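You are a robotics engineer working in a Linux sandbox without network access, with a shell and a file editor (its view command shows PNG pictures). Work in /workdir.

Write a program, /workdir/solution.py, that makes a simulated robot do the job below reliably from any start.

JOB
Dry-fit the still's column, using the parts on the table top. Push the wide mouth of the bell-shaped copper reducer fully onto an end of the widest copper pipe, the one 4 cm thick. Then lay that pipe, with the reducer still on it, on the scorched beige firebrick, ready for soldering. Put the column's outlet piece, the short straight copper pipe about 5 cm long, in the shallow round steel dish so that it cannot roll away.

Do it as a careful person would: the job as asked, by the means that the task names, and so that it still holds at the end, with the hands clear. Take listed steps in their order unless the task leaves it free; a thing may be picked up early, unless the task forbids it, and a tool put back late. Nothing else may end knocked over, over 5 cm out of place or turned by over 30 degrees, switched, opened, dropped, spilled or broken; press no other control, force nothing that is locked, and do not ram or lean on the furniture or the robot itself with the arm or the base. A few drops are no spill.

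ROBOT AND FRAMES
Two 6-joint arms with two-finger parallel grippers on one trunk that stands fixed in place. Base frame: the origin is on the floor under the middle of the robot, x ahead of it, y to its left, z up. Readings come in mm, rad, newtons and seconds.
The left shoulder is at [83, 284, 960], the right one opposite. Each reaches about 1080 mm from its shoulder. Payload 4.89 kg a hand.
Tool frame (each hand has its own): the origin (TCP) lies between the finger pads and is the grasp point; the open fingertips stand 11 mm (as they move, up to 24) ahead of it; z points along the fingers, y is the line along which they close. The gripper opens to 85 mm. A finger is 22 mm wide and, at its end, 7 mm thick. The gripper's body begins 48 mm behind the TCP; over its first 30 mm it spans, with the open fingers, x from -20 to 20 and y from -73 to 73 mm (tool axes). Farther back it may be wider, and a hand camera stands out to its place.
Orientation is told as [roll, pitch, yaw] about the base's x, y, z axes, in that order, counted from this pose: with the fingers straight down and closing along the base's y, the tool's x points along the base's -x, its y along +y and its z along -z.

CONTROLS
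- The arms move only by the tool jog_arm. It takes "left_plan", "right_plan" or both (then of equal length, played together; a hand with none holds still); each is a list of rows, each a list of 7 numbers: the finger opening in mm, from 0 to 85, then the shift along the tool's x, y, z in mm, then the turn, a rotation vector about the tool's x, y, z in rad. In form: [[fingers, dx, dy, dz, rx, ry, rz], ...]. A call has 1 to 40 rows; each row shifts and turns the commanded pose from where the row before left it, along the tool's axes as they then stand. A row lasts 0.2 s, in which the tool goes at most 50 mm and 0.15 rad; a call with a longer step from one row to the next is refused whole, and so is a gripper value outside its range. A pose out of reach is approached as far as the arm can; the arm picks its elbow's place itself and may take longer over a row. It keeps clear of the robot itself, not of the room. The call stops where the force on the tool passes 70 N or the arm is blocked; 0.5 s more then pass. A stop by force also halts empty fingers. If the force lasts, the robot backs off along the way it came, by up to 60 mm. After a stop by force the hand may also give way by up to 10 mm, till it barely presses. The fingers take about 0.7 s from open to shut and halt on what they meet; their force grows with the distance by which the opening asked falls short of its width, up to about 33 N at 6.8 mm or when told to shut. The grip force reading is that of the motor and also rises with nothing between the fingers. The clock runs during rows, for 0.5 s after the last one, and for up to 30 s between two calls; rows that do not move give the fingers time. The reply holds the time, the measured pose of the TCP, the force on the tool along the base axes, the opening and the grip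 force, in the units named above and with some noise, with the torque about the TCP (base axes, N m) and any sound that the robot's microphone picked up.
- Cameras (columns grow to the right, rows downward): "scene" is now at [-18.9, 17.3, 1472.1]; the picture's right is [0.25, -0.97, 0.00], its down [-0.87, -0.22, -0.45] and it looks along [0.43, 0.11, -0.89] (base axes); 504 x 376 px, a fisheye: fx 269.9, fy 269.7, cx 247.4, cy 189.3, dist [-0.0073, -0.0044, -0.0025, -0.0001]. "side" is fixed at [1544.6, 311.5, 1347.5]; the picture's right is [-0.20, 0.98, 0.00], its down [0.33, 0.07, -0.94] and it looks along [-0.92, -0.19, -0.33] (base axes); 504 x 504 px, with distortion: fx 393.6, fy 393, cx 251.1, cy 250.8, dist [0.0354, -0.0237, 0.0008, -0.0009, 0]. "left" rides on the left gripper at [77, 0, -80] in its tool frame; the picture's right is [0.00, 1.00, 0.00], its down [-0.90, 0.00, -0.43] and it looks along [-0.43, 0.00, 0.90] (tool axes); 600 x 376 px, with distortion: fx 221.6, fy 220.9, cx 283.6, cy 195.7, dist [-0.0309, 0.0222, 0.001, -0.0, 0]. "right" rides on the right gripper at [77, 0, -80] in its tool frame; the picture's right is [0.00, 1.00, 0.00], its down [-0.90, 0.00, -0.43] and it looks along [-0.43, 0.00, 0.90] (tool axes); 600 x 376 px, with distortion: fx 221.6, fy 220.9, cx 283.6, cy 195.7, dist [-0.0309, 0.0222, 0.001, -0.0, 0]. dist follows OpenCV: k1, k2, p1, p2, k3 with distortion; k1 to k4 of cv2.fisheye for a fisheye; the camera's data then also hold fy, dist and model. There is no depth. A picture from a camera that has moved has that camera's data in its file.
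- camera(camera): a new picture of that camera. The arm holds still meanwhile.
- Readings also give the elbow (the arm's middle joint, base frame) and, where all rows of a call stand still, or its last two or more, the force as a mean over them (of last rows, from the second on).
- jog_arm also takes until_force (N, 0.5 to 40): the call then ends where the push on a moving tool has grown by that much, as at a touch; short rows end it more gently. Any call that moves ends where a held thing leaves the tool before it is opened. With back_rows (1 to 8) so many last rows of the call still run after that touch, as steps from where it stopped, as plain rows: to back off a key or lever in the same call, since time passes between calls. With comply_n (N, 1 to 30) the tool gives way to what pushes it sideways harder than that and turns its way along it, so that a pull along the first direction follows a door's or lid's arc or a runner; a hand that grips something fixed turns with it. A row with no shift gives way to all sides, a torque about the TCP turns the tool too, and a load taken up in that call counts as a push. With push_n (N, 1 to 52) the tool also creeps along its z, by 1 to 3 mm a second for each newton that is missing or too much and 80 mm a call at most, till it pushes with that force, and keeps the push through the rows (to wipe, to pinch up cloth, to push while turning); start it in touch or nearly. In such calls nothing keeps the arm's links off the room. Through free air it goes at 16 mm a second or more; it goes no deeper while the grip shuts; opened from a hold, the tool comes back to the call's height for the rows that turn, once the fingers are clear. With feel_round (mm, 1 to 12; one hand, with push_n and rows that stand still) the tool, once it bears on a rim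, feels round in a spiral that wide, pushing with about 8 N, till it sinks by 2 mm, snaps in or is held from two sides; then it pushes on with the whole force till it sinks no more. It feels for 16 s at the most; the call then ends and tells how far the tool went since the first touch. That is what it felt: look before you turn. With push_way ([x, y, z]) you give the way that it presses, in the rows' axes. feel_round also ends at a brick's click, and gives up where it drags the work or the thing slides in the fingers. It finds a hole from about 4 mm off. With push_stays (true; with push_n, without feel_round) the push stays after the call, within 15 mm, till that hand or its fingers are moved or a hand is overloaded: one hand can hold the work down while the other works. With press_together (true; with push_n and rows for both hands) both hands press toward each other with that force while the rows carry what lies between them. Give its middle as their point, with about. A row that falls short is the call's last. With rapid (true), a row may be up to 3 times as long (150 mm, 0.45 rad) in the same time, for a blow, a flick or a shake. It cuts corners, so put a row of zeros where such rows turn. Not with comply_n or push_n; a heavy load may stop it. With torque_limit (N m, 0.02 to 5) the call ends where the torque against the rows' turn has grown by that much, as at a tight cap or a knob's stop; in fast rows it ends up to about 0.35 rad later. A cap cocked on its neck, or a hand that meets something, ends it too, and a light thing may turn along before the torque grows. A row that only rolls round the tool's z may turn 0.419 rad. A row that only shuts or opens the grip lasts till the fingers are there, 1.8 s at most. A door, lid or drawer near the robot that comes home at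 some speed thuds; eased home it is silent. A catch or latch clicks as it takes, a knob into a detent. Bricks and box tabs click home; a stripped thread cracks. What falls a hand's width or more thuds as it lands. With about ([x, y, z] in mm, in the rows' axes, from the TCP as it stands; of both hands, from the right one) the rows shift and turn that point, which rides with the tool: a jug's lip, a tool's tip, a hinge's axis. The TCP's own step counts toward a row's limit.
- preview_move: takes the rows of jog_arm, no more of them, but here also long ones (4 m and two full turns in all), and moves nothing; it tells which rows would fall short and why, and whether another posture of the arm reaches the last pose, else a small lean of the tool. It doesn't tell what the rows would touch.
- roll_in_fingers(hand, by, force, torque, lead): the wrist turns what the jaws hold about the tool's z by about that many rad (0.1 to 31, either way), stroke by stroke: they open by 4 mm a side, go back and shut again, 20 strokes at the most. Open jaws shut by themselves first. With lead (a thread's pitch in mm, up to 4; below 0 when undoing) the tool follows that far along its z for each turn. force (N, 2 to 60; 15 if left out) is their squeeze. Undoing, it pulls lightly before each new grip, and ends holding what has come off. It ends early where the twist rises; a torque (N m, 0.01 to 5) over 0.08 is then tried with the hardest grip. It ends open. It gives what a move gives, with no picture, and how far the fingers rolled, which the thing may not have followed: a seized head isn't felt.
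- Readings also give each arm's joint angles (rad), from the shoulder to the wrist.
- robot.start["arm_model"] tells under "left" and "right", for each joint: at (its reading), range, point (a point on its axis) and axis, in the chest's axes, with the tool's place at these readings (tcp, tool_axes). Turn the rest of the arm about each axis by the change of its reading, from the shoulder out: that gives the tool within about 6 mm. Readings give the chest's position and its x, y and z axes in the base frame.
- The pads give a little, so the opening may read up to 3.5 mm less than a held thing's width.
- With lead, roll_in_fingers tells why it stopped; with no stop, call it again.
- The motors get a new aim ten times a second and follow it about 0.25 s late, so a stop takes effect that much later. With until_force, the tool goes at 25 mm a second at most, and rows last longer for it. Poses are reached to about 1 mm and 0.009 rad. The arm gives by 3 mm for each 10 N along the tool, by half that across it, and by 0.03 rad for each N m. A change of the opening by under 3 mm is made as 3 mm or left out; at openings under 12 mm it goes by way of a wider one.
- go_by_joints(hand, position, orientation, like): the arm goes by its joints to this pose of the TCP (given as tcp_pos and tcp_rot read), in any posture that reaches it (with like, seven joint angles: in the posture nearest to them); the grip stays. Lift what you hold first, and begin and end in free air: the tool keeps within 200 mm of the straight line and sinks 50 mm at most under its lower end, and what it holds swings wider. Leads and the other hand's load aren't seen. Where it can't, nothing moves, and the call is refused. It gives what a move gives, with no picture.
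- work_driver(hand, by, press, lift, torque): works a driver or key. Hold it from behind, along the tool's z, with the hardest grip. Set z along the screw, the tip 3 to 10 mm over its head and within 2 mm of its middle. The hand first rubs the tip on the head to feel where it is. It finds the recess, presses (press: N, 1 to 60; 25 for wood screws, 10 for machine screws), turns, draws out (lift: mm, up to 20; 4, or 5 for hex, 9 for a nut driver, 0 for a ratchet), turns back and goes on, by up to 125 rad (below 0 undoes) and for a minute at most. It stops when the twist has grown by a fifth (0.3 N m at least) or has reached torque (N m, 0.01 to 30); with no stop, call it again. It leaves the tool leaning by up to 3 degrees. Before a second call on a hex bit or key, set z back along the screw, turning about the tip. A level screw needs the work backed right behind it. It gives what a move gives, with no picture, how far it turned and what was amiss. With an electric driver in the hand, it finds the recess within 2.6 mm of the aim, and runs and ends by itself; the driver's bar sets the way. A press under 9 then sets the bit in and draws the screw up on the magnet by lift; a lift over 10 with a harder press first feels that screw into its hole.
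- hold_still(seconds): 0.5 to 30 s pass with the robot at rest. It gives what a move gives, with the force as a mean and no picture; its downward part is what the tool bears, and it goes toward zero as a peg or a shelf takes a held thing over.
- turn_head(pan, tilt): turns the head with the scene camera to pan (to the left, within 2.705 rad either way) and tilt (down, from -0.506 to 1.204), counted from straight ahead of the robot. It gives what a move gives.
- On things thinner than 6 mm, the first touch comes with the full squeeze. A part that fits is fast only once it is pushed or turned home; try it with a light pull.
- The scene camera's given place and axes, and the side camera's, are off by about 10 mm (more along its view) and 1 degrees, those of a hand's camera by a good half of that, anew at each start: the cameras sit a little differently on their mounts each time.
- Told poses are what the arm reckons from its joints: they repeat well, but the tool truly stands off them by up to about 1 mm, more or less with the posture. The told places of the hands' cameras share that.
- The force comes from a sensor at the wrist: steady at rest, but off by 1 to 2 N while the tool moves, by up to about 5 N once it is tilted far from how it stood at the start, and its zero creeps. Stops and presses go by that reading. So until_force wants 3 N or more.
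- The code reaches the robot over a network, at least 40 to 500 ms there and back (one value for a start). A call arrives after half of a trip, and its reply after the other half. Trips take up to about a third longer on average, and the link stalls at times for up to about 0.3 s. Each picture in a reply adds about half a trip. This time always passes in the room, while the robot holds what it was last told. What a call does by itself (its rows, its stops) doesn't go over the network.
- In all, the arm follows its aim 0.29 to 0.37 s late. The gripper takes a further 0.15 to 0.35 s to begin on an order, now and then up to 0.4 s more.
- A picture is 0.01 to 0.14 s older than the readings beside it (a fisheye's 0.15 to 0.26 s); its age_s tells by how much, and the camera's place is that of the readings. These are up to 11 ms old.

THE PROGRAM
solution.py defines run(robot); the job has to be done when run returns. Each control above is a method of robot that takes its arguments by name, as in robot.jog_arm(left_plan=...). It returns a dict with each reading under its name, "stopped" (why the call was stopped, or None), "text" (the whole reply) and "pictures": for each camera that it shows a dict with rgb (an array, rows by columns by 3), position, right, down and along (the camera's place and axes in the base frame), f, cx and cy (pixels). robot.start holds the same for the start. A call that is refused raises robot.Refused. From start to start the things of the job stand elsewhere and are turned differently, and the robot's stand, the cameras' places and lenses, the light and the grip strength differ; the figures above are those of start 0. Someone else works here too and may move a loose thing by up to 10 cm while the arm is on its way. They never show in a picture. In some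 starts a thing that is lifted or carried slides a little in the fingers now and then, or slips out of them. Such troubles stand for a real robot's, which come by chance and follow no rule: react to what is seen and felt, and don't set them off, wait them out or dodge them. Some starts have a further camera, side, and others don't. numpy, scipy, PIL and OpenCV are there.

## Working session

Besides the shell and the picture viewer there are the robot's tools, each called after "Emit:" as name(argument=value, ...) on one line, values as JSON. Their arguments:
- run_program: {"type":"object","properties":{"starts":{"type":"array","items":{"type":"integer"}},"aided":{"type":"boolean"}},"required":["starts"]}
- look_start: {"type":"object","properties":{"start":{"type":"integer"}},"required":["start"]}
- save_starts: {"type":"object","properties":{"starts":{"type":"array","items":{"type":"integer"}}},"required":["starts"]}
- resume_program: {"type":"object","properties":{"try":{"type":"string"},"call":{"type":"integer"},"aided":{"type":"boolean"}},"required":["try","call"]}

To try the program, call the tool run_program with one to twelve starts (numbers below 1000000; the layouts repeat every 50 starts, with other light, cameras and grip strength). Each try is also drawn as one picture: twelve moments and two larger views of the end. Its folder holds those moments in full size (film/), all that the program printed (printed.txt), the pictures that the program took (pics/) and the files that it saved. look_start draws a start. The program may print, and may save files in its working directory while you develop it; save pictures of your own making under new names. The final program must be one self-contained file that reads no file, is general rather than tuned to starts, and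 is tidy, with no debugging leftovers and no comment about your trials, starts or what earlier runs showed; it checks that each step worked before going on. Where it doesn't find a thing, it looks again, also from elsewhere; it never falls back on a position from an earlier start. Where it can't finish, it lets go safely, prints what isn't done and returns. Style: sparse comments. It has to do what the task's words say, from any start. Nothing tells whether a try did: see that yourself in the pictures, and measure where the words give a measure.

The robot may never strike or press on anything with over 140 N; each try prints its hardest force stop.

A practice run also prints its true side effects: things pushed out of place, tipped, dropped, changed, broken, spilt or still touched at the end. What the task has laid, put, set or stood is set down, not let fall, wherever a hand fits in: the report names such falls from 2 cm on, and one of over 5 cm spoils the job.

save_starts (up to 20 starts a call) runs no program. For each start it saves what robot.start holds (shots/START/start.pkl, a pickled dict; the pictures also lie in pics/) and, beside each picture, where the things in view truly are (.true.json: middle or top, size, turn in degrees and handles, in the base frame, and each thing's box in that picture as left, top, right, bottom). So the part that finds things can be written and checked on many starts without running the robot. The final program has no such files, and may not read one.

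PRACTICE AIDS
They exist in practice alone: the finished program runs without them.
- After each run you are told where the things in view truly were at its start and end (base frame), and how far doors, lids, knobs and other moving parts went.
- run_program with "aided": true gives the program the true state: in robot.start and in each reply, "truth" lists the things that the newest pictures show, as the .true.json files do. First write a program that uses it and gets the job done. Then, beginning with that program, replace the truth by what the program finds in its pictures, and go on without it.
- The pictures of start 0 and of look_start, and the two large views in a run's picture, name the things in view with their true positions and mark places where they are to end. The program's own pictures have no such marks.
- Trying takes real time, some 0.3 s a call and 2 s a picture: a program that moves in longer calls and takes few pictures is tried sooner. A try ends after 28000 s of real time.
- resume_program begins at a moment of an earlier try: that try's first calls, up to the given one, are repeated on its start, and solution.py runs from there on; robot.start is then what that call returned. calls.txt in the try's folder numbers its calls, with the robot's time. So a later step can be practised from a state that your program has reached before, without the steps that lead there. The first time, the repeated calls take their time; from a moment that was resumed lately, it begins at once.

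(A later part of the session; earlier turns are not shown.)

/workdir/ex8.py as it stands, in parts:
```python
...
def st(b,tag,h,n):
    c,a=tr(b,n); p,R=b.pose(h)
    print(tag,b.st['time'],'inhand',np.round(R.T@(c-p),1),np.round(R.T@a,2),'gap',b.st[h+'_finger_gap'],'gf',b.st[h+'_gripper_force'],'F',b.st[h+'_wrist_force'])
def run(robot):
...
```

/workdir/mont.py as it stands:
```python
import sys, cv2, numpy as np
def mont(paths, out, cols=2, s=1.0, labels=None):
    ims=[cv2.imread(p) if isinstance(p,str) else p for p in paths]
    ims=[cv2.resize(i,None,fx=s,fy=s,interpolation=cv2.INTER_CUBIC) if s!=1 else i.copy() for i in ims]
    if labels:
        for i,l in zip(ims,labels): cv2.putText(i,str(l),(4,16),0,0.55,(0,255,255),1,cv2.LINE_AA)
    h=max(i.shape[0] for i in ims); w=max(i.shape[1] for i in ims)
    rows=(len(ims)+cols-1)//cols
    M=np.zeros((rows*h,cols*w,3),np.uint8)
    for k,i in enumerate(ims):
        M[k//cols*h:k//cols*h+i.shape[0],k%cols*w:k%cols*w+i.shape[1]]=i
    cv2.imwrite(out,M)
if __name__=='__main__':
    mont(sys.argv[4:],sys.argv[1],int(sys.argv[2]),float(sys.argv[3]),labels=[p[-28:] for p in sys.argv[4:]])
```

View /workdir/tmp/a.png

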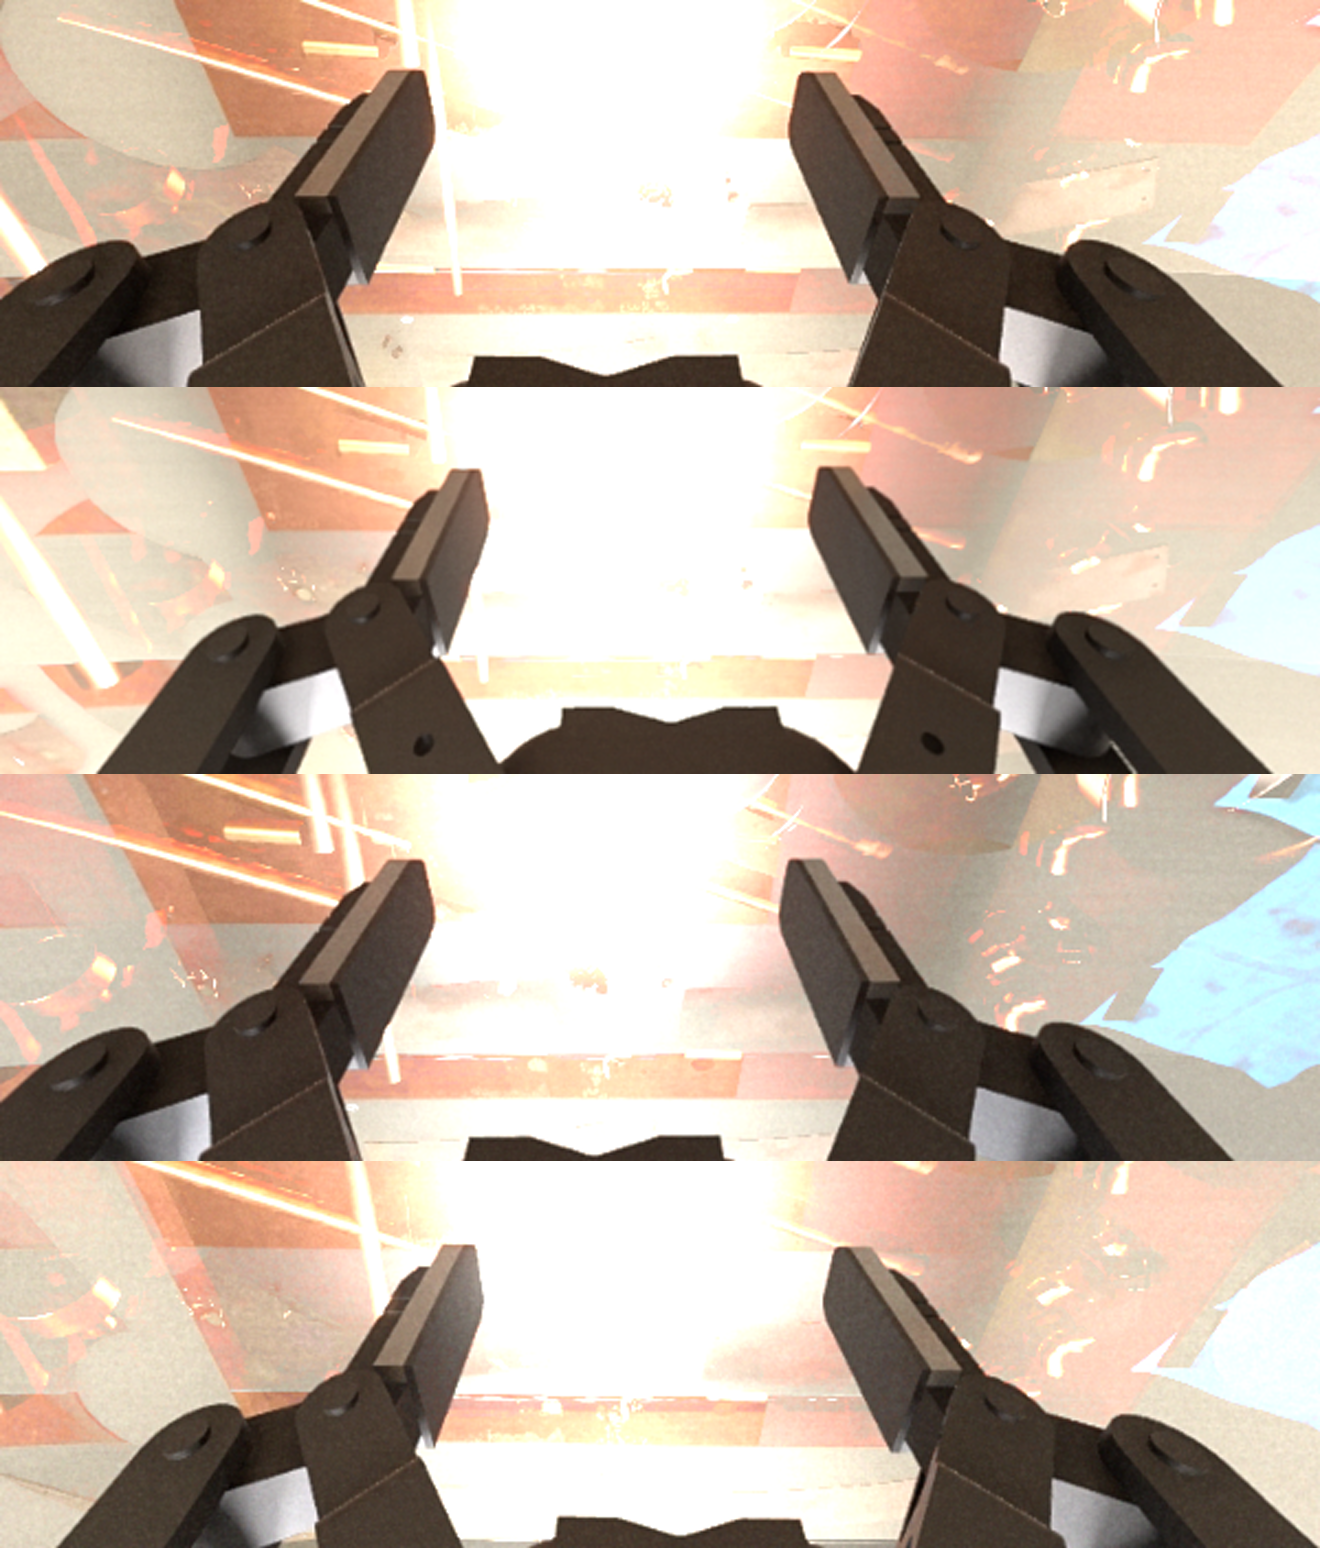

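```bash
cd /workdir && cat > vis.py <<'E'
import cv2
import numpy as np
from scipy.spatial.transform import Rotation as Rot

UP = np.array([0., 0., 1.])
F32 = np.float32
BLURS = (0.6, 1.3, 2.6, 5.0)


def unit(v):
    v = np.asarray(v, float)
    return v / np.maximum(np.linalg.norm(v, axis=-1, keepdims=True), 1e-9)


def direction(yaw, rise=0.):
    yaw, rise = np.broadcast_arrays(yaw, rise)
    return np.stack([np.cos(yaw) * np.cos(rise), np.sin(yaw) * np.cos(rise), np.sin(rise)], -1)


def blur(image, sigma):
    return cv2.GaussianBlur(image, (0, 0), sigma)


def undistort(picture):
    lens = np.array([[picture['f'], 0, picture['cx']], [0, picture.get('fy', picture['f']), picture['cy']], [0, 0, 1]])
    rgb = np.ascontiguousarray(picture['rgb'], dtype=F32)
    maps = cv2.initUndistortRectifyMap(lens, np.array(picture.get('dist', [0.] * 5), float), None, lens,
                                       rgb.shape[1::-1], cv2.CV_32FC1)
    return cv2.remap(rgb, *maps, cv2.INTER_CUBIC, borderMode=cv2.BORDER_REPLICATE), lens


def edge_field(rgb):
    """Thin edges as a double-angle vector field, nearly independent of their contrast."""
    smooth = blur(rgb, 0.8)
    grey = smooth.mean(2, keepdims=True)
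    smooth = grey + 1.8 * (smooth - grey)
    gx, gy = (cv2.Sobel(smooth, cv2.CV_32F, i, 1 - i) / 8 for i in (1, 0))
    xx, yy, xy = (gx * gx).mean(2), (gy * gy).mean(2), (gx * gy).mean(2)
    power = xx + yy + 1e-6
    size = np.sqrt(power)
    around = blur(size, 2.0)
    ridge = np.clip((size - 0.9 * around) / (0.5 * around + 1.2), 0, 1)
    return np.dstack([(xx - yy) / power * ridge, 2 * xy / power * ridge])


class View:
    def __init__(self, rgb, lens, position, axes):
        self.rgb, self.lens, self.position, self.axes = rgb, lens, position, axes
        self.free = np.zeros(rgb.shape[:2], F32)
        self.free[4:-4, 4:-4] = 1
        self.fields = {}

    def field(self, level):
        if level not in self.fields:
            sigma = BLURS[level]
            edges = blur(edge_field(self.rgb) * self.free[..., None], sigma) * np.hypot(1, 1.1 * sigma)
            edges /= np.sqrt(0.6 + (edges ** 2).sum(2, keepdims=True))
            self.fields[level] = np.dstack([edges * self.free[..., None], self.free]).astype(F32)
        return self.fields[level]

    def local(self, points):
        return (points - self.position) @ self.axes

    def pixels(self, x, y, z):
        z = np.where(z > 20, z, -1e-3)
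        return (self.lens[0, 0].item() * x / z + self.lens[0, 2].item(),
                self.lens[1, 1].item() * y / z + self.lens[1, 2].item())

    def project(self, points):
        return np.stack(self.pixels(*np.moveaxis(self.local(points), -1, 0)), -1)

    def evidence(self, points, tangents, level):
        """How well edges run along the tangents at the points (camera axes first), and which are in sight."""
        (x, y, z), (tx, ty, tz) = points, tangents
        u, v = (np.clip(w, -9, 9e3).astype(F32) for w in self.pixels(x, y, z))
        got = cv2.remap(self.field(level), u, v, cv2.INTER_LINEAR)
        du, dv = tx * z - x * tz, ty * z - y * tz
        return (got[..., 0] * (dv * dv - du * du) - 2 * got[..., 1] * du * dv) / (du * du + dv * dv + 1e-6), got[..., 2]

    def hide(self, points):
        points = points[self.local(points)[:, 2] > 20]
        if len(points) > 2:
            hull = cv2.convexHull(np.round(self.project(points)).astype(np.int32))
            cv2.fillConvexPoly(self.free, hull, 0)
            self.fields = {}


class Turned:
    """Outline of a body of revolution: sides (s0, r0, s1, r1, weight) and rims (s, r, facing, weight)."""

    def __init__(self, sides, rims, spacing):
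        rows = []
        for s0, r0, s1, r1, weight in sides:
            n = max(1, round(abs(s1 - s0) / spacing))
            for t in (np.arange(n) + 0.5) / n:
                rows += [(s0 + t * (s1 - s0), r0 + t * (r1 - r0), (r1 - r0) / (s1 - s0), side, weight) for side in (-1, 1)]
        self.sides = np.array(rows, F32).reshape(-1, 5).T
        rows = []
        for s, r, facing, weight in rims:
            n = 2 * max(3, round(np.pi * r / spacing))
            rows += [(s, r, np.cos(t), np.sin(t), facing, weight) for t in np.arange(n) * 2 * np.pi / n]
        self.rims = np.array(rows, F32).reshape(-1, 6).T

    def outline(self, centre, axis):
        along = -(centre * axis).sum(1, keepdims=True)
        toward = -centre - along * axis
        away = np.linalg.norm(toward, axis=1, keepdims=True) + 1e-3
        toward = toward / away
        frame = [w.T[..., None] for w in (axis, toward, np.cross(axis, toward))]
        s, r, slope, side, weight = self.sides
        cos = (r + slope * (along - s)) / away
        seen = np.abs(cos) < 1
        sin = side * np.sqrt(np.maximum(1 - cos * cos, 0))
        out = cos * frame[1] + sin * frame[2]
        parts = [(s * frame[0] + r * out, frame[0] + slope * out, weight * seen)]
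        s, r, cos, sin, facing, weight = self.rims
        seen = (facing * (along - s) > 0) | (cos * away > r)
        parts.append((s * frame[0] + r * cos * frame[1] + r * sin * frame[2], cos * frame[2] - sin * frame[1], weight * seen))
        points, tangents, weights = (np.concatenate(w, -1) for w in zip(*parts))
        return points + centre.T[..., None], tangents, weights


class Wire:
    """Outline made of straight edges, given in a frame of (axis, up x axis, up)."""

    def __init__(self, edges, spacing):
        points, tangents = [], []
        for a, b in np.array(edges, float):
            n = max(2, round(np.linalg.norm(b - a) / spacing))
            points += [a + (b - a) * (i + 0.5) / n for i in range(n)]
            tangents += [unit(b - a)] * n
        self.points, self.tangents = np.array(points, F32).T, np.array(tangents, F32).T

    def outline(self, centre, axis, up):
        frame = np.stack([axis, np.cross(up, axis), np.broadcast_to(up, axis.shape)], -1)
        points, tangents = (np.moveaxis(frame @ w, 1, 0) for w in (self.points, self.tangents))
        return points + centre.T[..., None], tangents, np.ones(points.shape[1:], F32)


def support(view, shape, centres, axes, level):
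    centres, axes = view.local(centres).astype(F32), (axes @ view.axes).astype(F32)
    extra = [(UP @ view.axes).astype(F32)] if isinstance(shape, Wire) else []
    points, tangents, weights = shape.outline(centres, axes, *extra)
    edge, free = view.evidence(points, tangents, level)
    edge = np.where(weights < 0, np.maximum(edge, 0), edge)
    return (edge * weights).sum(1), (free * np.maximum(weights, 0)).sum(1), np.maximum(weights, 0).sum(1)
E
cat > dat.py <<'E'
import pickle,numpy as np,glob,cv2
from vis import *
def load(run):
    return pickle.load(open(f'/workdir/runs/{run}/rec.pkl','rb'))
RUNS=['010_start1']+[f'011_start{i}' for i in range(3,11)]
def bgr(e): return np.ascontiguousarray(np.asarray(e['pic']['rgb'])[...,::-1])
W,Q,S,D,B='wide copper pipe','copper reducer coupling','short copper pipe','steel parts dish','firebrick'
def rpy2R(r): return Rot.from_euler('xyz',r).as_matrix()@np.diag([-1.,1,-1])
def truth(e,n):
    for t in e['st']['truth']:
        if t['name']==n and 'centre' in t:
            y=np.radians(t['yaw']-90); k=np.radians(t['tilt'])
            if n==B: return np.array(t['centre'],float),direction(np.radians(t['yaw']))
            if n==D: return np.array(t['centre'],float),UP
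            return np.array(t['centre'],float),np.array([np.cos(y)*np.sin(k),np.sin(y)*np.sin(k),-np.cos(k)])
def tool(e):
    h=e['cam']; return np.array(e['st'][h+'_tcp_pos'],float),rpy2R(e['st'][h+'_tcp_rot'])
def told(e):
    p=e['pic']; A=np.c_[p['right'],p['down'],p['along']]; u,_,vt=np.linalg.svd(A); return np.array(p['position'],float),u@vt
def mkview(e,fix=np.zeros(6)):
    rgb,lens=undistort(e['pic']); c,A=told(e)
    return View(rgb,lens,c+A@fix[:3],A@Rot.from_rotvec(fix[3:6]).as_matrix())
def draw(view,shape,c,a,img=None,col=(0,255,0),s=2):
    if img is None: img=cv2.resize(np.clip(view.rgb[...,::-1],0,255).astype(np.uint8),None,fx=s,fy=s,interpolation=cv2.INTER_CUBIC)
    ex=[UP@view.axes] if isinstance(shape,Wire) else []
    P,T,w=shape.outline(view.local(c[None]),a[None]@view.axes,*ex)
    u,v=view.pixels(*P)
    for x,y,k in zip(u[0],v[0],w[0]):
        if k and abs(x)<3000 and abs(y)<3000: cv2.circle(img,(int(round((x+.5)*s-.5)),int(round((y+.5)*s-.5))),1,col if k>0 else (255,0,255),-1)
    return img
E
python3 - <<'E'
from dat import *
from mont import mont
d=load('011_start5')
ims=[]
for i in(4,10,45,25):
    v=mkview(d['log'][i]); f=v.field(0)
    ang=(np.arctan2(f[...,1],f[...,0])/np.pi*90+90).astype(np.uint8); m=np.clip(np.hypot(f[...,0],f[...,1])*300,0,255).astype(np.uint8)
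    ims+=[np.clip(v.rgb[...,::-1],0,255).astype(np.uint8),cv2.cvtColor(np.dstack([ang,m*0+160,m]),cv2.COLOR_HSV2BGR)]
mont(ims,'tmp/a.png',2,1.2)
E
```

```text
(no output)
```

View /workdir/tmp/a.png

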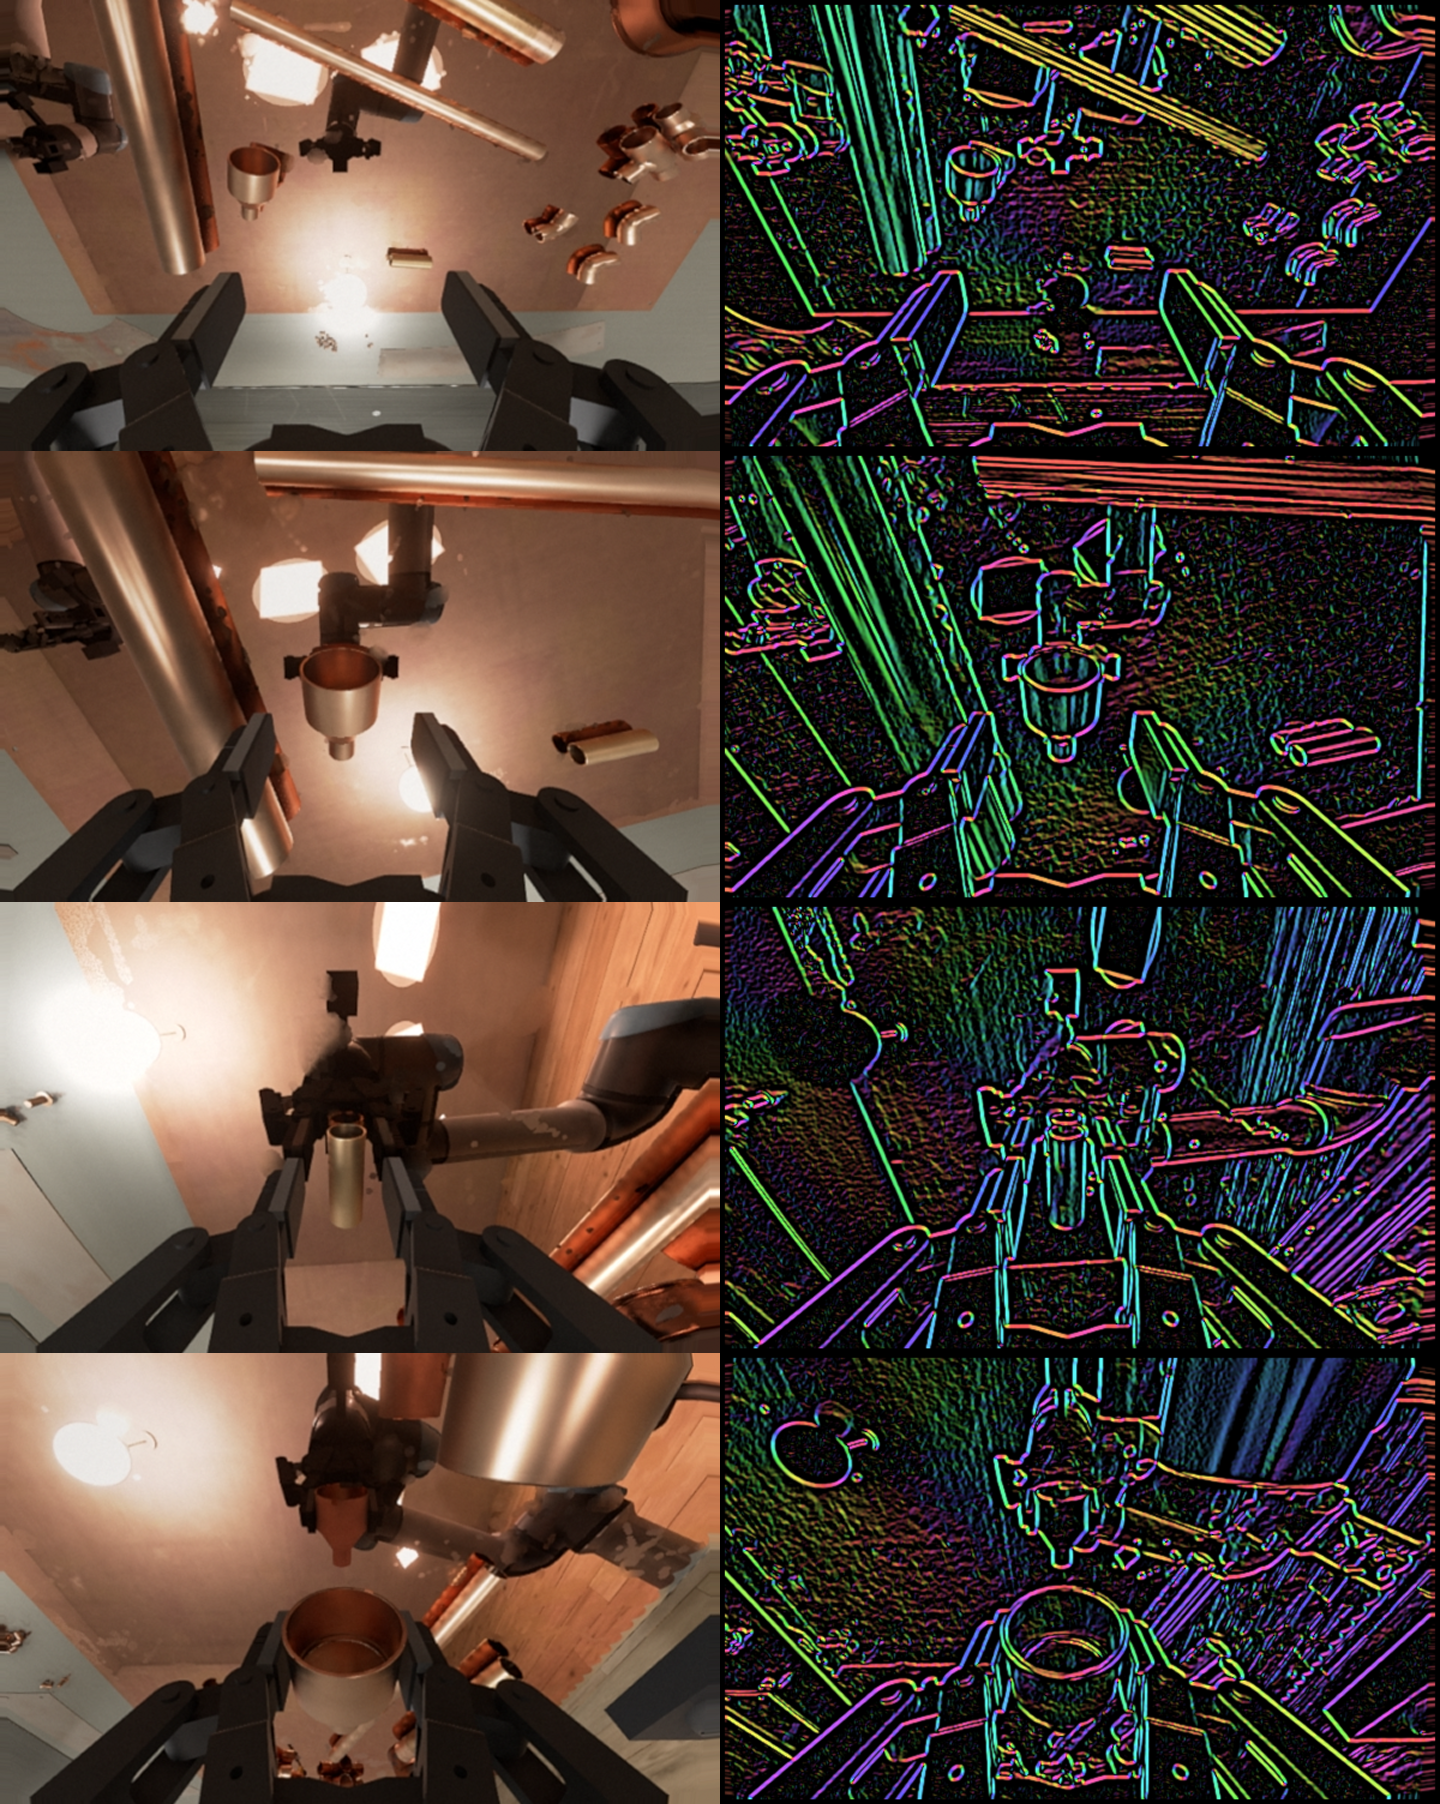

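```bash
cd /workdir && cat > shapes.py <<'E'
from vis import *
def tube(r,half,sp,w=1): return Turned([(-half,r,half,r,1)],[(half,r,1,w),(-half,r,-1,w)],sp)
def box_top(a,b,h,sp): 
    c=[(a,b,h),(-a,b,h),(-a,-b,h),(a,-b,h)]; return Wire([(c[i-1],c[i]) for i in range(4)],sp)
def reducer(sp): return Turned([(2,22,34,22,1),(-18,9,2,22,1),(-34,9,-18,9,1)],[(34,22,1,1),(-34,9,-1,1)],sp)
E
cat > caltruth.py <<'E'
from dat import *
from shapes import *
import sys
SH={W:tube(20.65,154.5,6),S:tube(7.5,23,3),Q:Turned([(2,22,34,22,1)],[(34,22,1,1)],3),B:box_top(114.3,57.1,16,6),D:Turned([],[(21,74,1,1)],6)}
def cem(f,x,sig,it=12,n=120,rng=np.random.default_rng(0)):
    x=np.array(x,float); L=np.diag(sig).astype(float)
    for _ in range(it):
        X=x+rng.standard_normal((n,len(x)))@L.T; X[0]=x
        s=f(X); top=X[np.argsort(-s)[:n//7]]; d=top-x; x=top.mean(0)
        L=np.linalg.cholesky(.45*L@L.T+.55*d.T@d/len(d)+1e-14*np.eye(len(x)))
    return x
out={}
for run in RUNS:
    d=load(run)
    for cam in('left','right'):
        items=[]
        for e in d['log']:
            if e['cam']!=cam or e['tag'].split()[0] not in('survey','look','at','laid','put','dish','brick'): continue
            v=mkview(e); v.free[330:]=0; P=[];T=[]
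            for n,sh in SH.items():
                t=truth(e,n)
                if t is None: continue
                ex=[UP@v.axes] if isinstance(sh,Wire) else []
                p,tt,w=sh.outline(v.local(t[0][None]),t[1][None]@v.axes,*ex)
                P.append(p[:,0,w[0]>0]); T.append(tt[:,0,w[0]>0])
            if P: items.append((v,np.concatenate(P,1),np.concatenate(T,1)))
        def f(X,level):
            R=Rot.from_rotvec(X[:,3:6]).as_matrix().transpose(0,2,1).astype(F32); s=0
            for v,P,T in items:
                p=np.moveaxis(R@(P[None]-X[:,:3,None]).astype(F32),1,0); t=np.moveaxis(R@T.astype(F32),1,0)
                p[2]/=1+X[:,6:7]
                s=s+v.evidence(p,t,level)[0].sum(1)
            return s
        x=np.zeros(7)
        for level,k in((3,1),(2,.5),(1,.25),(0,.12)):
            x=cem(lambda X:f(X,level),x,k*np.array([5,5,5,.009,.009,.009,.002 if level>1 else .02]))
        out[run,cam]=x
        print(run,cam,np.round(x[:3],1),np.round(np.degrees(x[3:6]),2),round(x[6]*100,2),round(f(x[None],0)[0]/sum(i[1].shape[1] for i in items),3),flush=True)
pickle.dump(out,open('tmp/caltruth.pkl','wb'))
E
time python3 caltruth.py
```

```text
010_start1 left [-1.3 -1.2  6.2] [ 0.75 -0.26 -0.48] -0.03 0.148
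010_start1 right [3.2 0.3 2.7] [-0.51  0.12 -0.25] 0.13 0.226
011_start3 left [1.2 3.9 0.8] [-0.43  0.6  -0.38] -0.26 0.172
011_start3 right [-2.7  2.1 -0.1] [ 0.85 -0.35 -0.08] -0.34 0.224
011_start4 left [-4.6  0.2  3.5] [ 0.25 -0.38 -0.24] -0.07 0.165
011_start4 right [11.1  2.5 -0.2] [-0.02 -0.04 -0.32] 0.67 0.218
011_start5 left [-2.2  8.1  2.8] [-0.44  0.08  0.28] -0.55 0.144
011_start5 right [-5.1  1.4 -5.7] [-0.11 -0.24 -0.05] 0.22 0.221
011_start6 left [ -5.9   0.  -13.3] [ 0.02 -0.24  0.3 ] 0.23 0.181
011_start6 right [-6.8  5.5  9.5] [-0.19 -0.09  0.08] 0.47 0.245
011_start7 left [-1.2  3.   1.7] [ 0.22  0.43 -0.29] -0.16 0.171
011_start7 right [-12.6   0.7  10.8] [-0.53  0.38  0.1 ] 0.13 0.21
011_start8 left [ 3.5  2.  -2.3] [ 0.7   0.55 -0.09] -0.12 0.165
011_start8 right [-1.4  0.5 -9.4] [ 0.1  -0.39 -0.23] -0.18 0.243
011_start9 left [-5.2  1.2  5.2] [-0.5   0.24  0.23] -0.35 0.156
011_start9 right [-4.4 -0.2  7.6] [0.28 0.23 0.05] -0.2 0.221
011_start10 left [-5.7  1.  -4.1] [ 0.1  -0.45 -0.45] -0.14 0.168
011_start10 right [3.2 3.2 0.7] [ 0.09  0.42 -0.41] 0.52 0.237
real	1m13.185s
user	1m12.858s
sys	0m1.328s
```

```bash
cd /workdir && python3 - <<'E'
from dat import *
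from shapes import *
from mont import mont
cal=pickle.load(open('tmp/caltruth.pkl','rb'))
SH={W:tube(20.65,154.5,6),S:tube(7.5,23,3),Q:reducer(3),B:box_top(114.3,57.1,16,6),D:Turned([],[(21,74,1,1)],6)}
run='011_start9'; d=load(run); ims=[]
def crop(i,n,half,s):
    e=d['log'][i]; v=mkview(e,cal[run,e['cam']]); c,a=truth(e,n); img=draw(v,SH[n],c,a,s=s); u=(v.project(c)*s).astype(int)
    img=cv2.copyMakeBorder(img,400,400,400,400,0); ims.append(img[u[1]+400-half:u[1]+400+half,u[0]+400-half:u[0]+400+half])
tags=[(i,e['tag']) for i,e in enumerate(d['log'])]
iS=[i for i,t in tags if t=='look '+S]
crop(8,Q,230,5);crop(9,Q,230,5);crop(11,Q,230,3);crop(0,D,230,3);crop(3,B,230,2);crop(iS[0],S,230,6)
mont(ims,'tmp/a.png',3,1)
E
```

```text
(no output)
```

View /workdir/tmp/a.png

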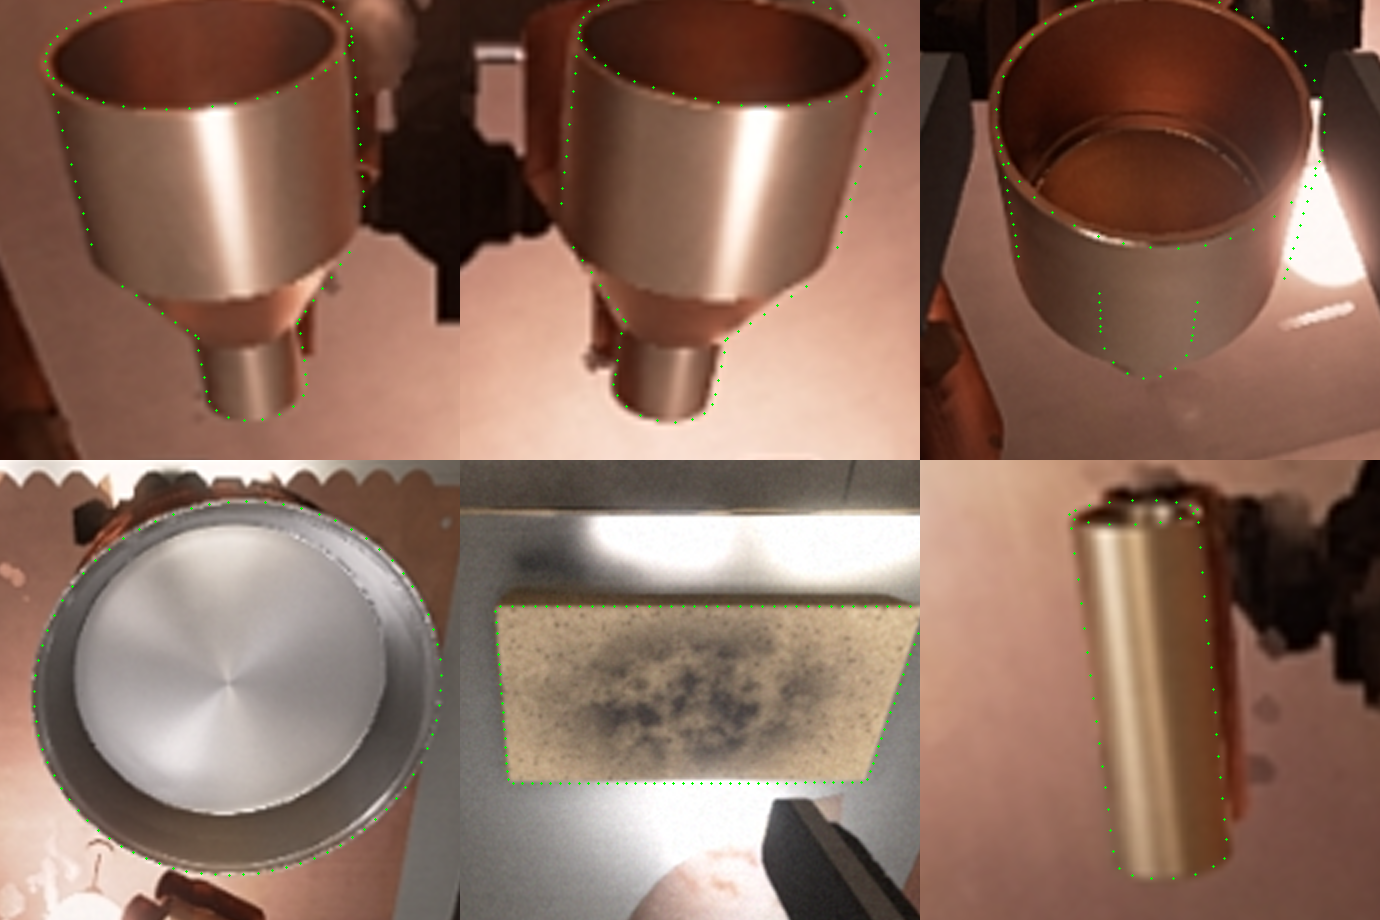

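```bash
cd /workdir && cat >> dat.py <<'E'
def cem(f,x,sig,it=12,n=120,rng=np.random.default_rng(0)):
    x=np.array(x,float); L=np.diag(sig).astype(float)
    for _ in range(it):
        X=x+rng.standard_normal((n,len(x)))@L.T; X[0]=x
        s=f(X); top=X[np.argsort(-s)[:n//7]]; d=top-x; x=top.mean(0)
        L=np.linalg.cholesky(.45*L@L.T+.55*d.T@d/len(d)+1e-14*np.eye(len(x)))
    return x
E
cat > fing.py <<'E'
from dat import *
from mont import mont
cal=pickle.load(open('tmp/caltruth.pkl','rb'))
Vs={}
for run in RUNS:
    d=load(run)
    for cam in('left','right'):
        es=[e for e in d['log'] if e['cam']==cam and e['tag']=='survey']
        vs=[mkview(e,cal[run,cam]) for e in es]; p,R=tool(es[0]); c,A=told(es[0])
        Vs[run,cam]=(View(np.mean([v.rgb for v in vs],0),vs[0].lens,R.T@(vs[0].position-p),R.T@vs[0].axes),R.T@(c-p),R.T@A,es[0]['st'][cam+'_finger_gap'])
pickle.dump(Vs,open('tmp/fing.pkl','wb'))
print([v[3] for v in Vs.values()]); print(np.round([v[1] for v in Vs.values()],1).tolist())
# back-project all mean images onto the plane x=+11 and x=-11 of the tool, average
ims=[]
for X in(11,-11,20,30):
    acc=0
    for v,*_ in Vs.values():
        y,z=np.meshgrid(np.arange(0,90,.125),np.arange(25,-60,-.125)); 
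        uv=v.project(np.dstack([y*0+X,y,z])).astype(F32); acc=acc+cv2.remap(v.rgb,uv[...,0],uv[...,1],cv2.INTER_LINEAR,borderMode=cv2.BORDER_REPLICATE)
    im=np.clip(acc[...,::-1]/len(Vs)*2,0,255).astype(np.uint8).copy()
    for k in range(0,90,10): cv2.line(im,(k*8,0),(k*8,8),(255,0,0)); cv2.putText(im,str(k),(k*8,22),0,.4,(255,0,0))
    for k in range(20,-60,-10): cv2.line(im,(0,(25-k)*8),(8,(25-k)*8),(255,0,0)); cv2.putText(im,str(k),(10,(25-k)*8),0,.4,(255,0,0))
    ims.append(im)
mont(ims,'tmp/a.png',2,1)
E
python3 fing.py
```

```text
[85.1, 85.1, 85.2, 85.2, 85.2, 85.2, 85.2, 85.2, 85.1, 85.1, 85.1, 85.1, 85.3, 85.3, 85.3, 85.3, 85.2, 85.2]
[[76.7, 0.2, -79.8], [76.3, 0.6, -79.7], [76.9, 0.5, -79.4], [77.0, 0.4, -79.8], [76.5, -0.5, -79.6], [77.4, -0.8, -79.6], [77.8, 0.3, -79.5], [77.8, 0.6, -80.0], [76.5, 0.4, -79.6], [76.4, 0.1, -79.8], [76.5, 0.1, -80.0], [76.0, -0.2, -79.8], [76.6, -0.7, -79.6], [76.8, -0.6, -80.1], [77.4, -0.9, -79.4], [78.5, -0.4, -79.9], [76.3, -0.4, -79.3], [77.0, -0.4, -79.9]]
```

View /workdir/tmp/a.png

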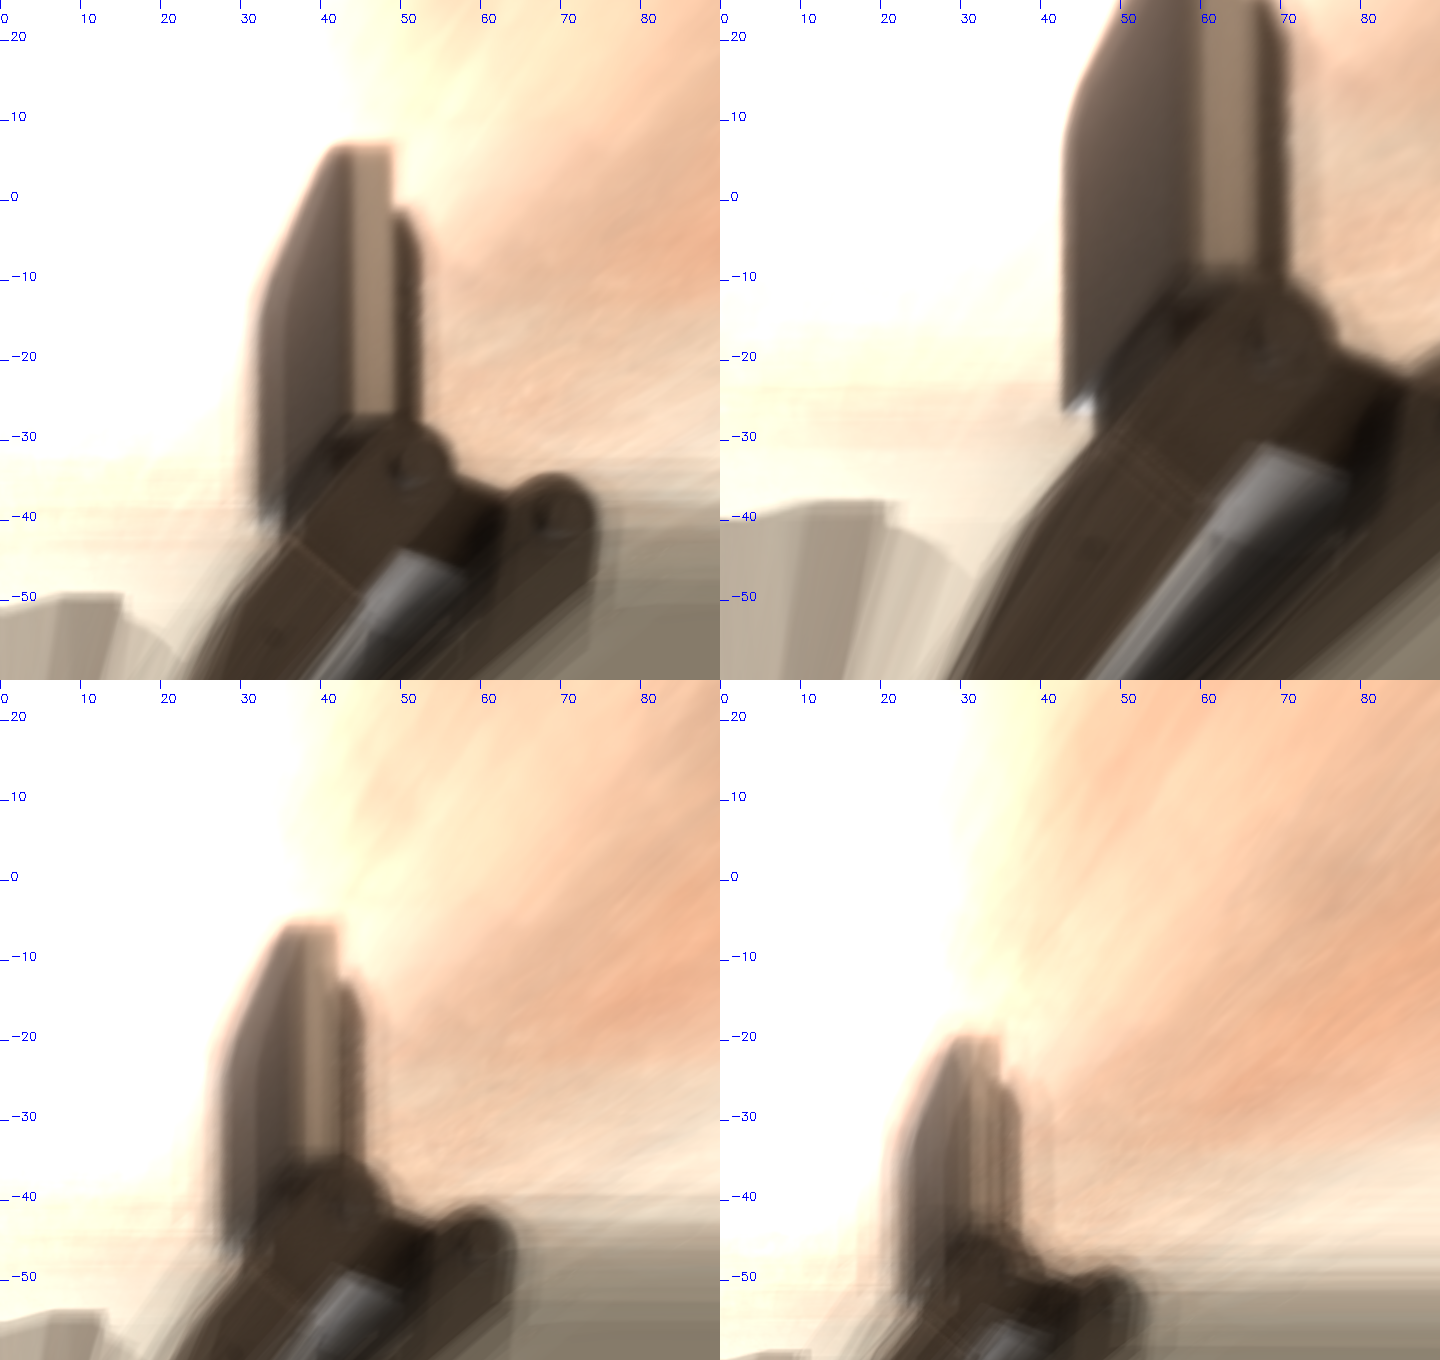

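```bash
cd /workdir && cat > fing2.py <<'E'
from dat import *
for run in RUNS[:4]:
    d=load(run)
    for cam in('left','right'):
        o=[]
        for e in d['log']:
            if e['cam']!=cam: continue
            p,R=tool(e); c,A=told(e); t=np.radians(25.5); N=np.array([[0,1,0],[-np.cos(t),0,-np.sin(t)],[-np.sin(t),0,np.cos(t)]]).T
            o.append([*(R.T@(c-p)),*np.degrees(Rot.from_matrix(R.T@A@N.T).as_rotvec())])
        o=np.array(o); print(run,cam,np.round(o.mean(0),2),np.round(o.std(0),2))
Vs=pickle.load(open('tmp/fing.pkl','rb'))
def edges(q):
    yo,zt,yf,zb,zc,xp,zp,yp,zn,yi,xk,yk,zk,yb=q
    E=[((11,43.5,zt),(11,yo-.7,zt)),((11,yo,-25),(11,yo,5)),((-11,yf,zb+1),(-11,yf,5)),((8,42.6,zc),(-8,42.6,zc)),
       ((xp,7.5,zp),(xp,yp-.7,zp)),((xp,1,zn+(zp-zn)/7),(xp,6,zn+(zp-zn)*6/7)),((xp,yp,zp-.5),(xp,yp,zp-2.5)),((11,yi,-25),(11,yi,5)),((11,44,zb),(11,yo-.7,zb)),((xk,yb,-25),(xk,yb,-7))]
    return E+[tuple((x,-y,z) for x,y,z in e) for e in E]
def score(q,level):
    w=Wire(edges(q),1.0); s=0
    for v,*_ in Vs.values():
        P=v.local(w.points.T).T[:,None].astype(F32); T=(w.tangents.T@v.axes).T[:,None].astype(F32)
        s+=v.evidence(P,T,level)[0].mean()
    return s/len(Vs)
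q=np.array([49.3,7,42.8,-26.8,9.5,11.5,-49.2,15.3,-51.3,44,11,0,0,52.5])
sg=np.array([.4,.5,.4,.5,1,2,1,.4,1,.4,2,.01,.01,1.5])
for level,k in((1,1),(0,.5)):
    q=cem(lambda X:np.array([score(x,level) for x in X]),q,sg*k,it=12,n=70); print(np.round(q,2).tolist(),score(q,0))
pickle.dump(edges(q),open('tmp/fedges.pkl','wb'))
E
time python3 fing2.py
```

```text
010_start1 left [ 7.650e+01 -7.000e-02 -7.969e+01 -6.000e-02  1.000e-02  6.000e-02] [0.21 0.53 0.24 0.06 0.07 0.04]
010_start1 right [ 7.639e+01 -1.100e-01 -7.987e+01 -5.000e-02  7.000e-02  6.000e-02] [0.26 0.59 0.24 0.06 0.07 0.04]
011_start3 left [ 7.653e+01  1.500e-01 -7.969e+01 -5.000e-02  2.000e-02 -1.000e-02] [0.28 0.35 0.22 0.06 0.06 0.03]
011_start3 right [ 7.649e+01  2.300e-01 -7.976e+01 -5.000e-02  3.000e-02 -0.000e+00] [0.21 0.48 0.34 0.04 0.06 0.05]
011_start4 left [ 7.692e+01 -4.200e-01 -7.975e+01 -2.000e-02  2.000e-02  3.000e-02] [0.35 0.28 0.21 0.04 0.04 0.04]
011_start4 right [ 7.685e+01 -3.600e-01 -7.994e+01 -0.000e+00  0.000e+00  3.000e-02] [0.41 0.28 0.27 0.07 0.07 0.04]
011_start5 left [ 7.708e+01  4.400e-01 -7.955e+01 -5.000e-02 -6.000e-02  5.000e-02] [0.4  0.22 0.17 0.08 0.09 0.03]
011_start5 right [ 7.707e+01  5.500e-01 -7.984e+01 -9.000e-02 -3.000e-02  7.000e-02] [0.5  0.17 0.31 0.08 0.08 0.04]
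[49.16, 7.17, 42.69, -26.74, 10.03, 13.34, -50.19, 14.19, -51.89, 44.15, 10.2, 0.01, -0.01, 53.2] 0.5138571
[49.12, 7.26, 42.7, -26.82, 10.16, 14.01, -50.48, 14.39, -52.38, 44.1, 8.46, 0.01, -0.02, 54.71] 0.5175429
real	0m6.894s
user	0m6.618s
sys	0m0.462s
```

```bash
cd /workdir && head -8 runs/011_start5/calls.txt | cut -c1-150; python3 - <<'E'
from dat import *
d=load('011_start5')
for e in d['log'][:4]+d['log'][8:14]+d['log'][25:28]:
    p,R=tool(e); c,A=told(e)
    print(e['cam'],e['st']['time'],e['st']['left_tcp_pos'],e['st']['left_tcp_rot'],np.round(c-p-R@[77,0,-80],2),e['st']['chest position'],e['st']['chest axes'][0])
print(list(e['st'].keys()))
E
```

```text
1 2.4 s jog_arm
2 2.5 s camera
3 2.7 s camera
4 6.2 s jog_arm
5 6.4 s camera
6 6.5 s camera
7 9.7 s jog_arm
8 9.8 s camera
left 2.4 [560.0, 449.6, 1079.6] [-0.003, 0.004, 0.0] [-0.82  0.26 -0.51] [0.0, -0.1, 960.0] [1.0, 0.0001, -0.0001]
right 2.4 [560.0, 449.6, 1079.6] [-0.003, 0.004, 0.0] [-0.8  0.6  0. ] [0.0, -0.1, 960.0] [1.0, 0.0001, -0.0001]
left 6.2 [559.6, 150.6, 1079.5] [0.001, -0.005, 0.0] [-0.7   0.58 -0.51] [-0.1, -0.1, 960.0] [1.0, 0.0, 0.0]
right 6.2 [559.6, 150.6, 1079.5] [0.001, -0.005, 0.0] [-0.34  0.64 -0.15] [-0.1, -0.1, 960.0] [1.0, 0.0, 0.0]
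left 18.3 [806.8, 99.9, 1003.2] [-0.005, 0.167, -0.332] [-0.42  0.51 -0.39] [-0.1, -0.2, 960.0] [1.0, -0.0001, 0.0]
left 20.8 [777.8, 15.9, 1002.4] [0.001, 0.171, -0.33] [-0.77  0.3  -0.34] [-0.1, -0.1, 960.0] [1.0, 0.0, 0.0]
left 23.1 [767.3, 65.6, 970.6] [0.001, 0.171, -0.33] [-0.67  0.4  -0.24] [-0.1, -0.1, 960.0] [1.0, 0.0, 0.0]
left 24.8 [759.2, 69.9, 917.8] [0.001, 0.171, -0.33] [-0.57  0.4  -0.54] [-0.1, -0.1, 960.0] [1.0, 0.0, 0.0]
left 27.1 [759.2, 69.9, 917.8] [0.0, 0.171, -0.332] [-0.74  0.21 -0.44] [-0.2, -0.1, 960.0] [1.0, 0.0, 0.0001]
left 28.6 [759.1, 68.8, 961.5] [0.002, 0.171, -0.33] [-0.54  0.48 -0.44] [-0.1, -0.1, 960.0] [1.0, 0.0, 0.0]
left 58.6 [726.6, 57.3, 969.0] [0.002, -0.202, 1.552] [-0.44  0.37 -0.62] [0.0, -0.1, 960.0] [1.0, 0.0, -0.0001]
left 62.1 [637.7, 56.6, 968.7] [0.002, -0.202, 1.543] [-0.22 -0.05 -0.62] [0.0, -0.1, 960.0] [1.0, 0.0, -0.0001]
left 64.4 [682.3, 56.2, 958.9] [0.005, -0.203, 1.548] [-0.31  0.23 -0.33] [0.0, -0.1, 960.0] [1.0, 0.0, -0.0001]
['stopped', 'time', 'left_tcp_pos', 'left_tcp_rot', 'left_wrist_force', 'left_ft_torque', 'left_finger_gap', 'left_gripper_force', 'left_joint angles', 'left_elbow', 'right_tcp_pos', 'right_tcp_rot', 'right_wrist_force', 'right_ft_torque', 'right_finger_gap', 'right_gripper_force', 'right_joint angles', 'right_elbow', 'chest position', 'chest axes', 'head pan, tilt', 'truth', "left joints allow a turn about the tool's z of", "right joints allow a turn about the tool's z of", 'taken', 'left_mean force', 'right_mean force']
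```

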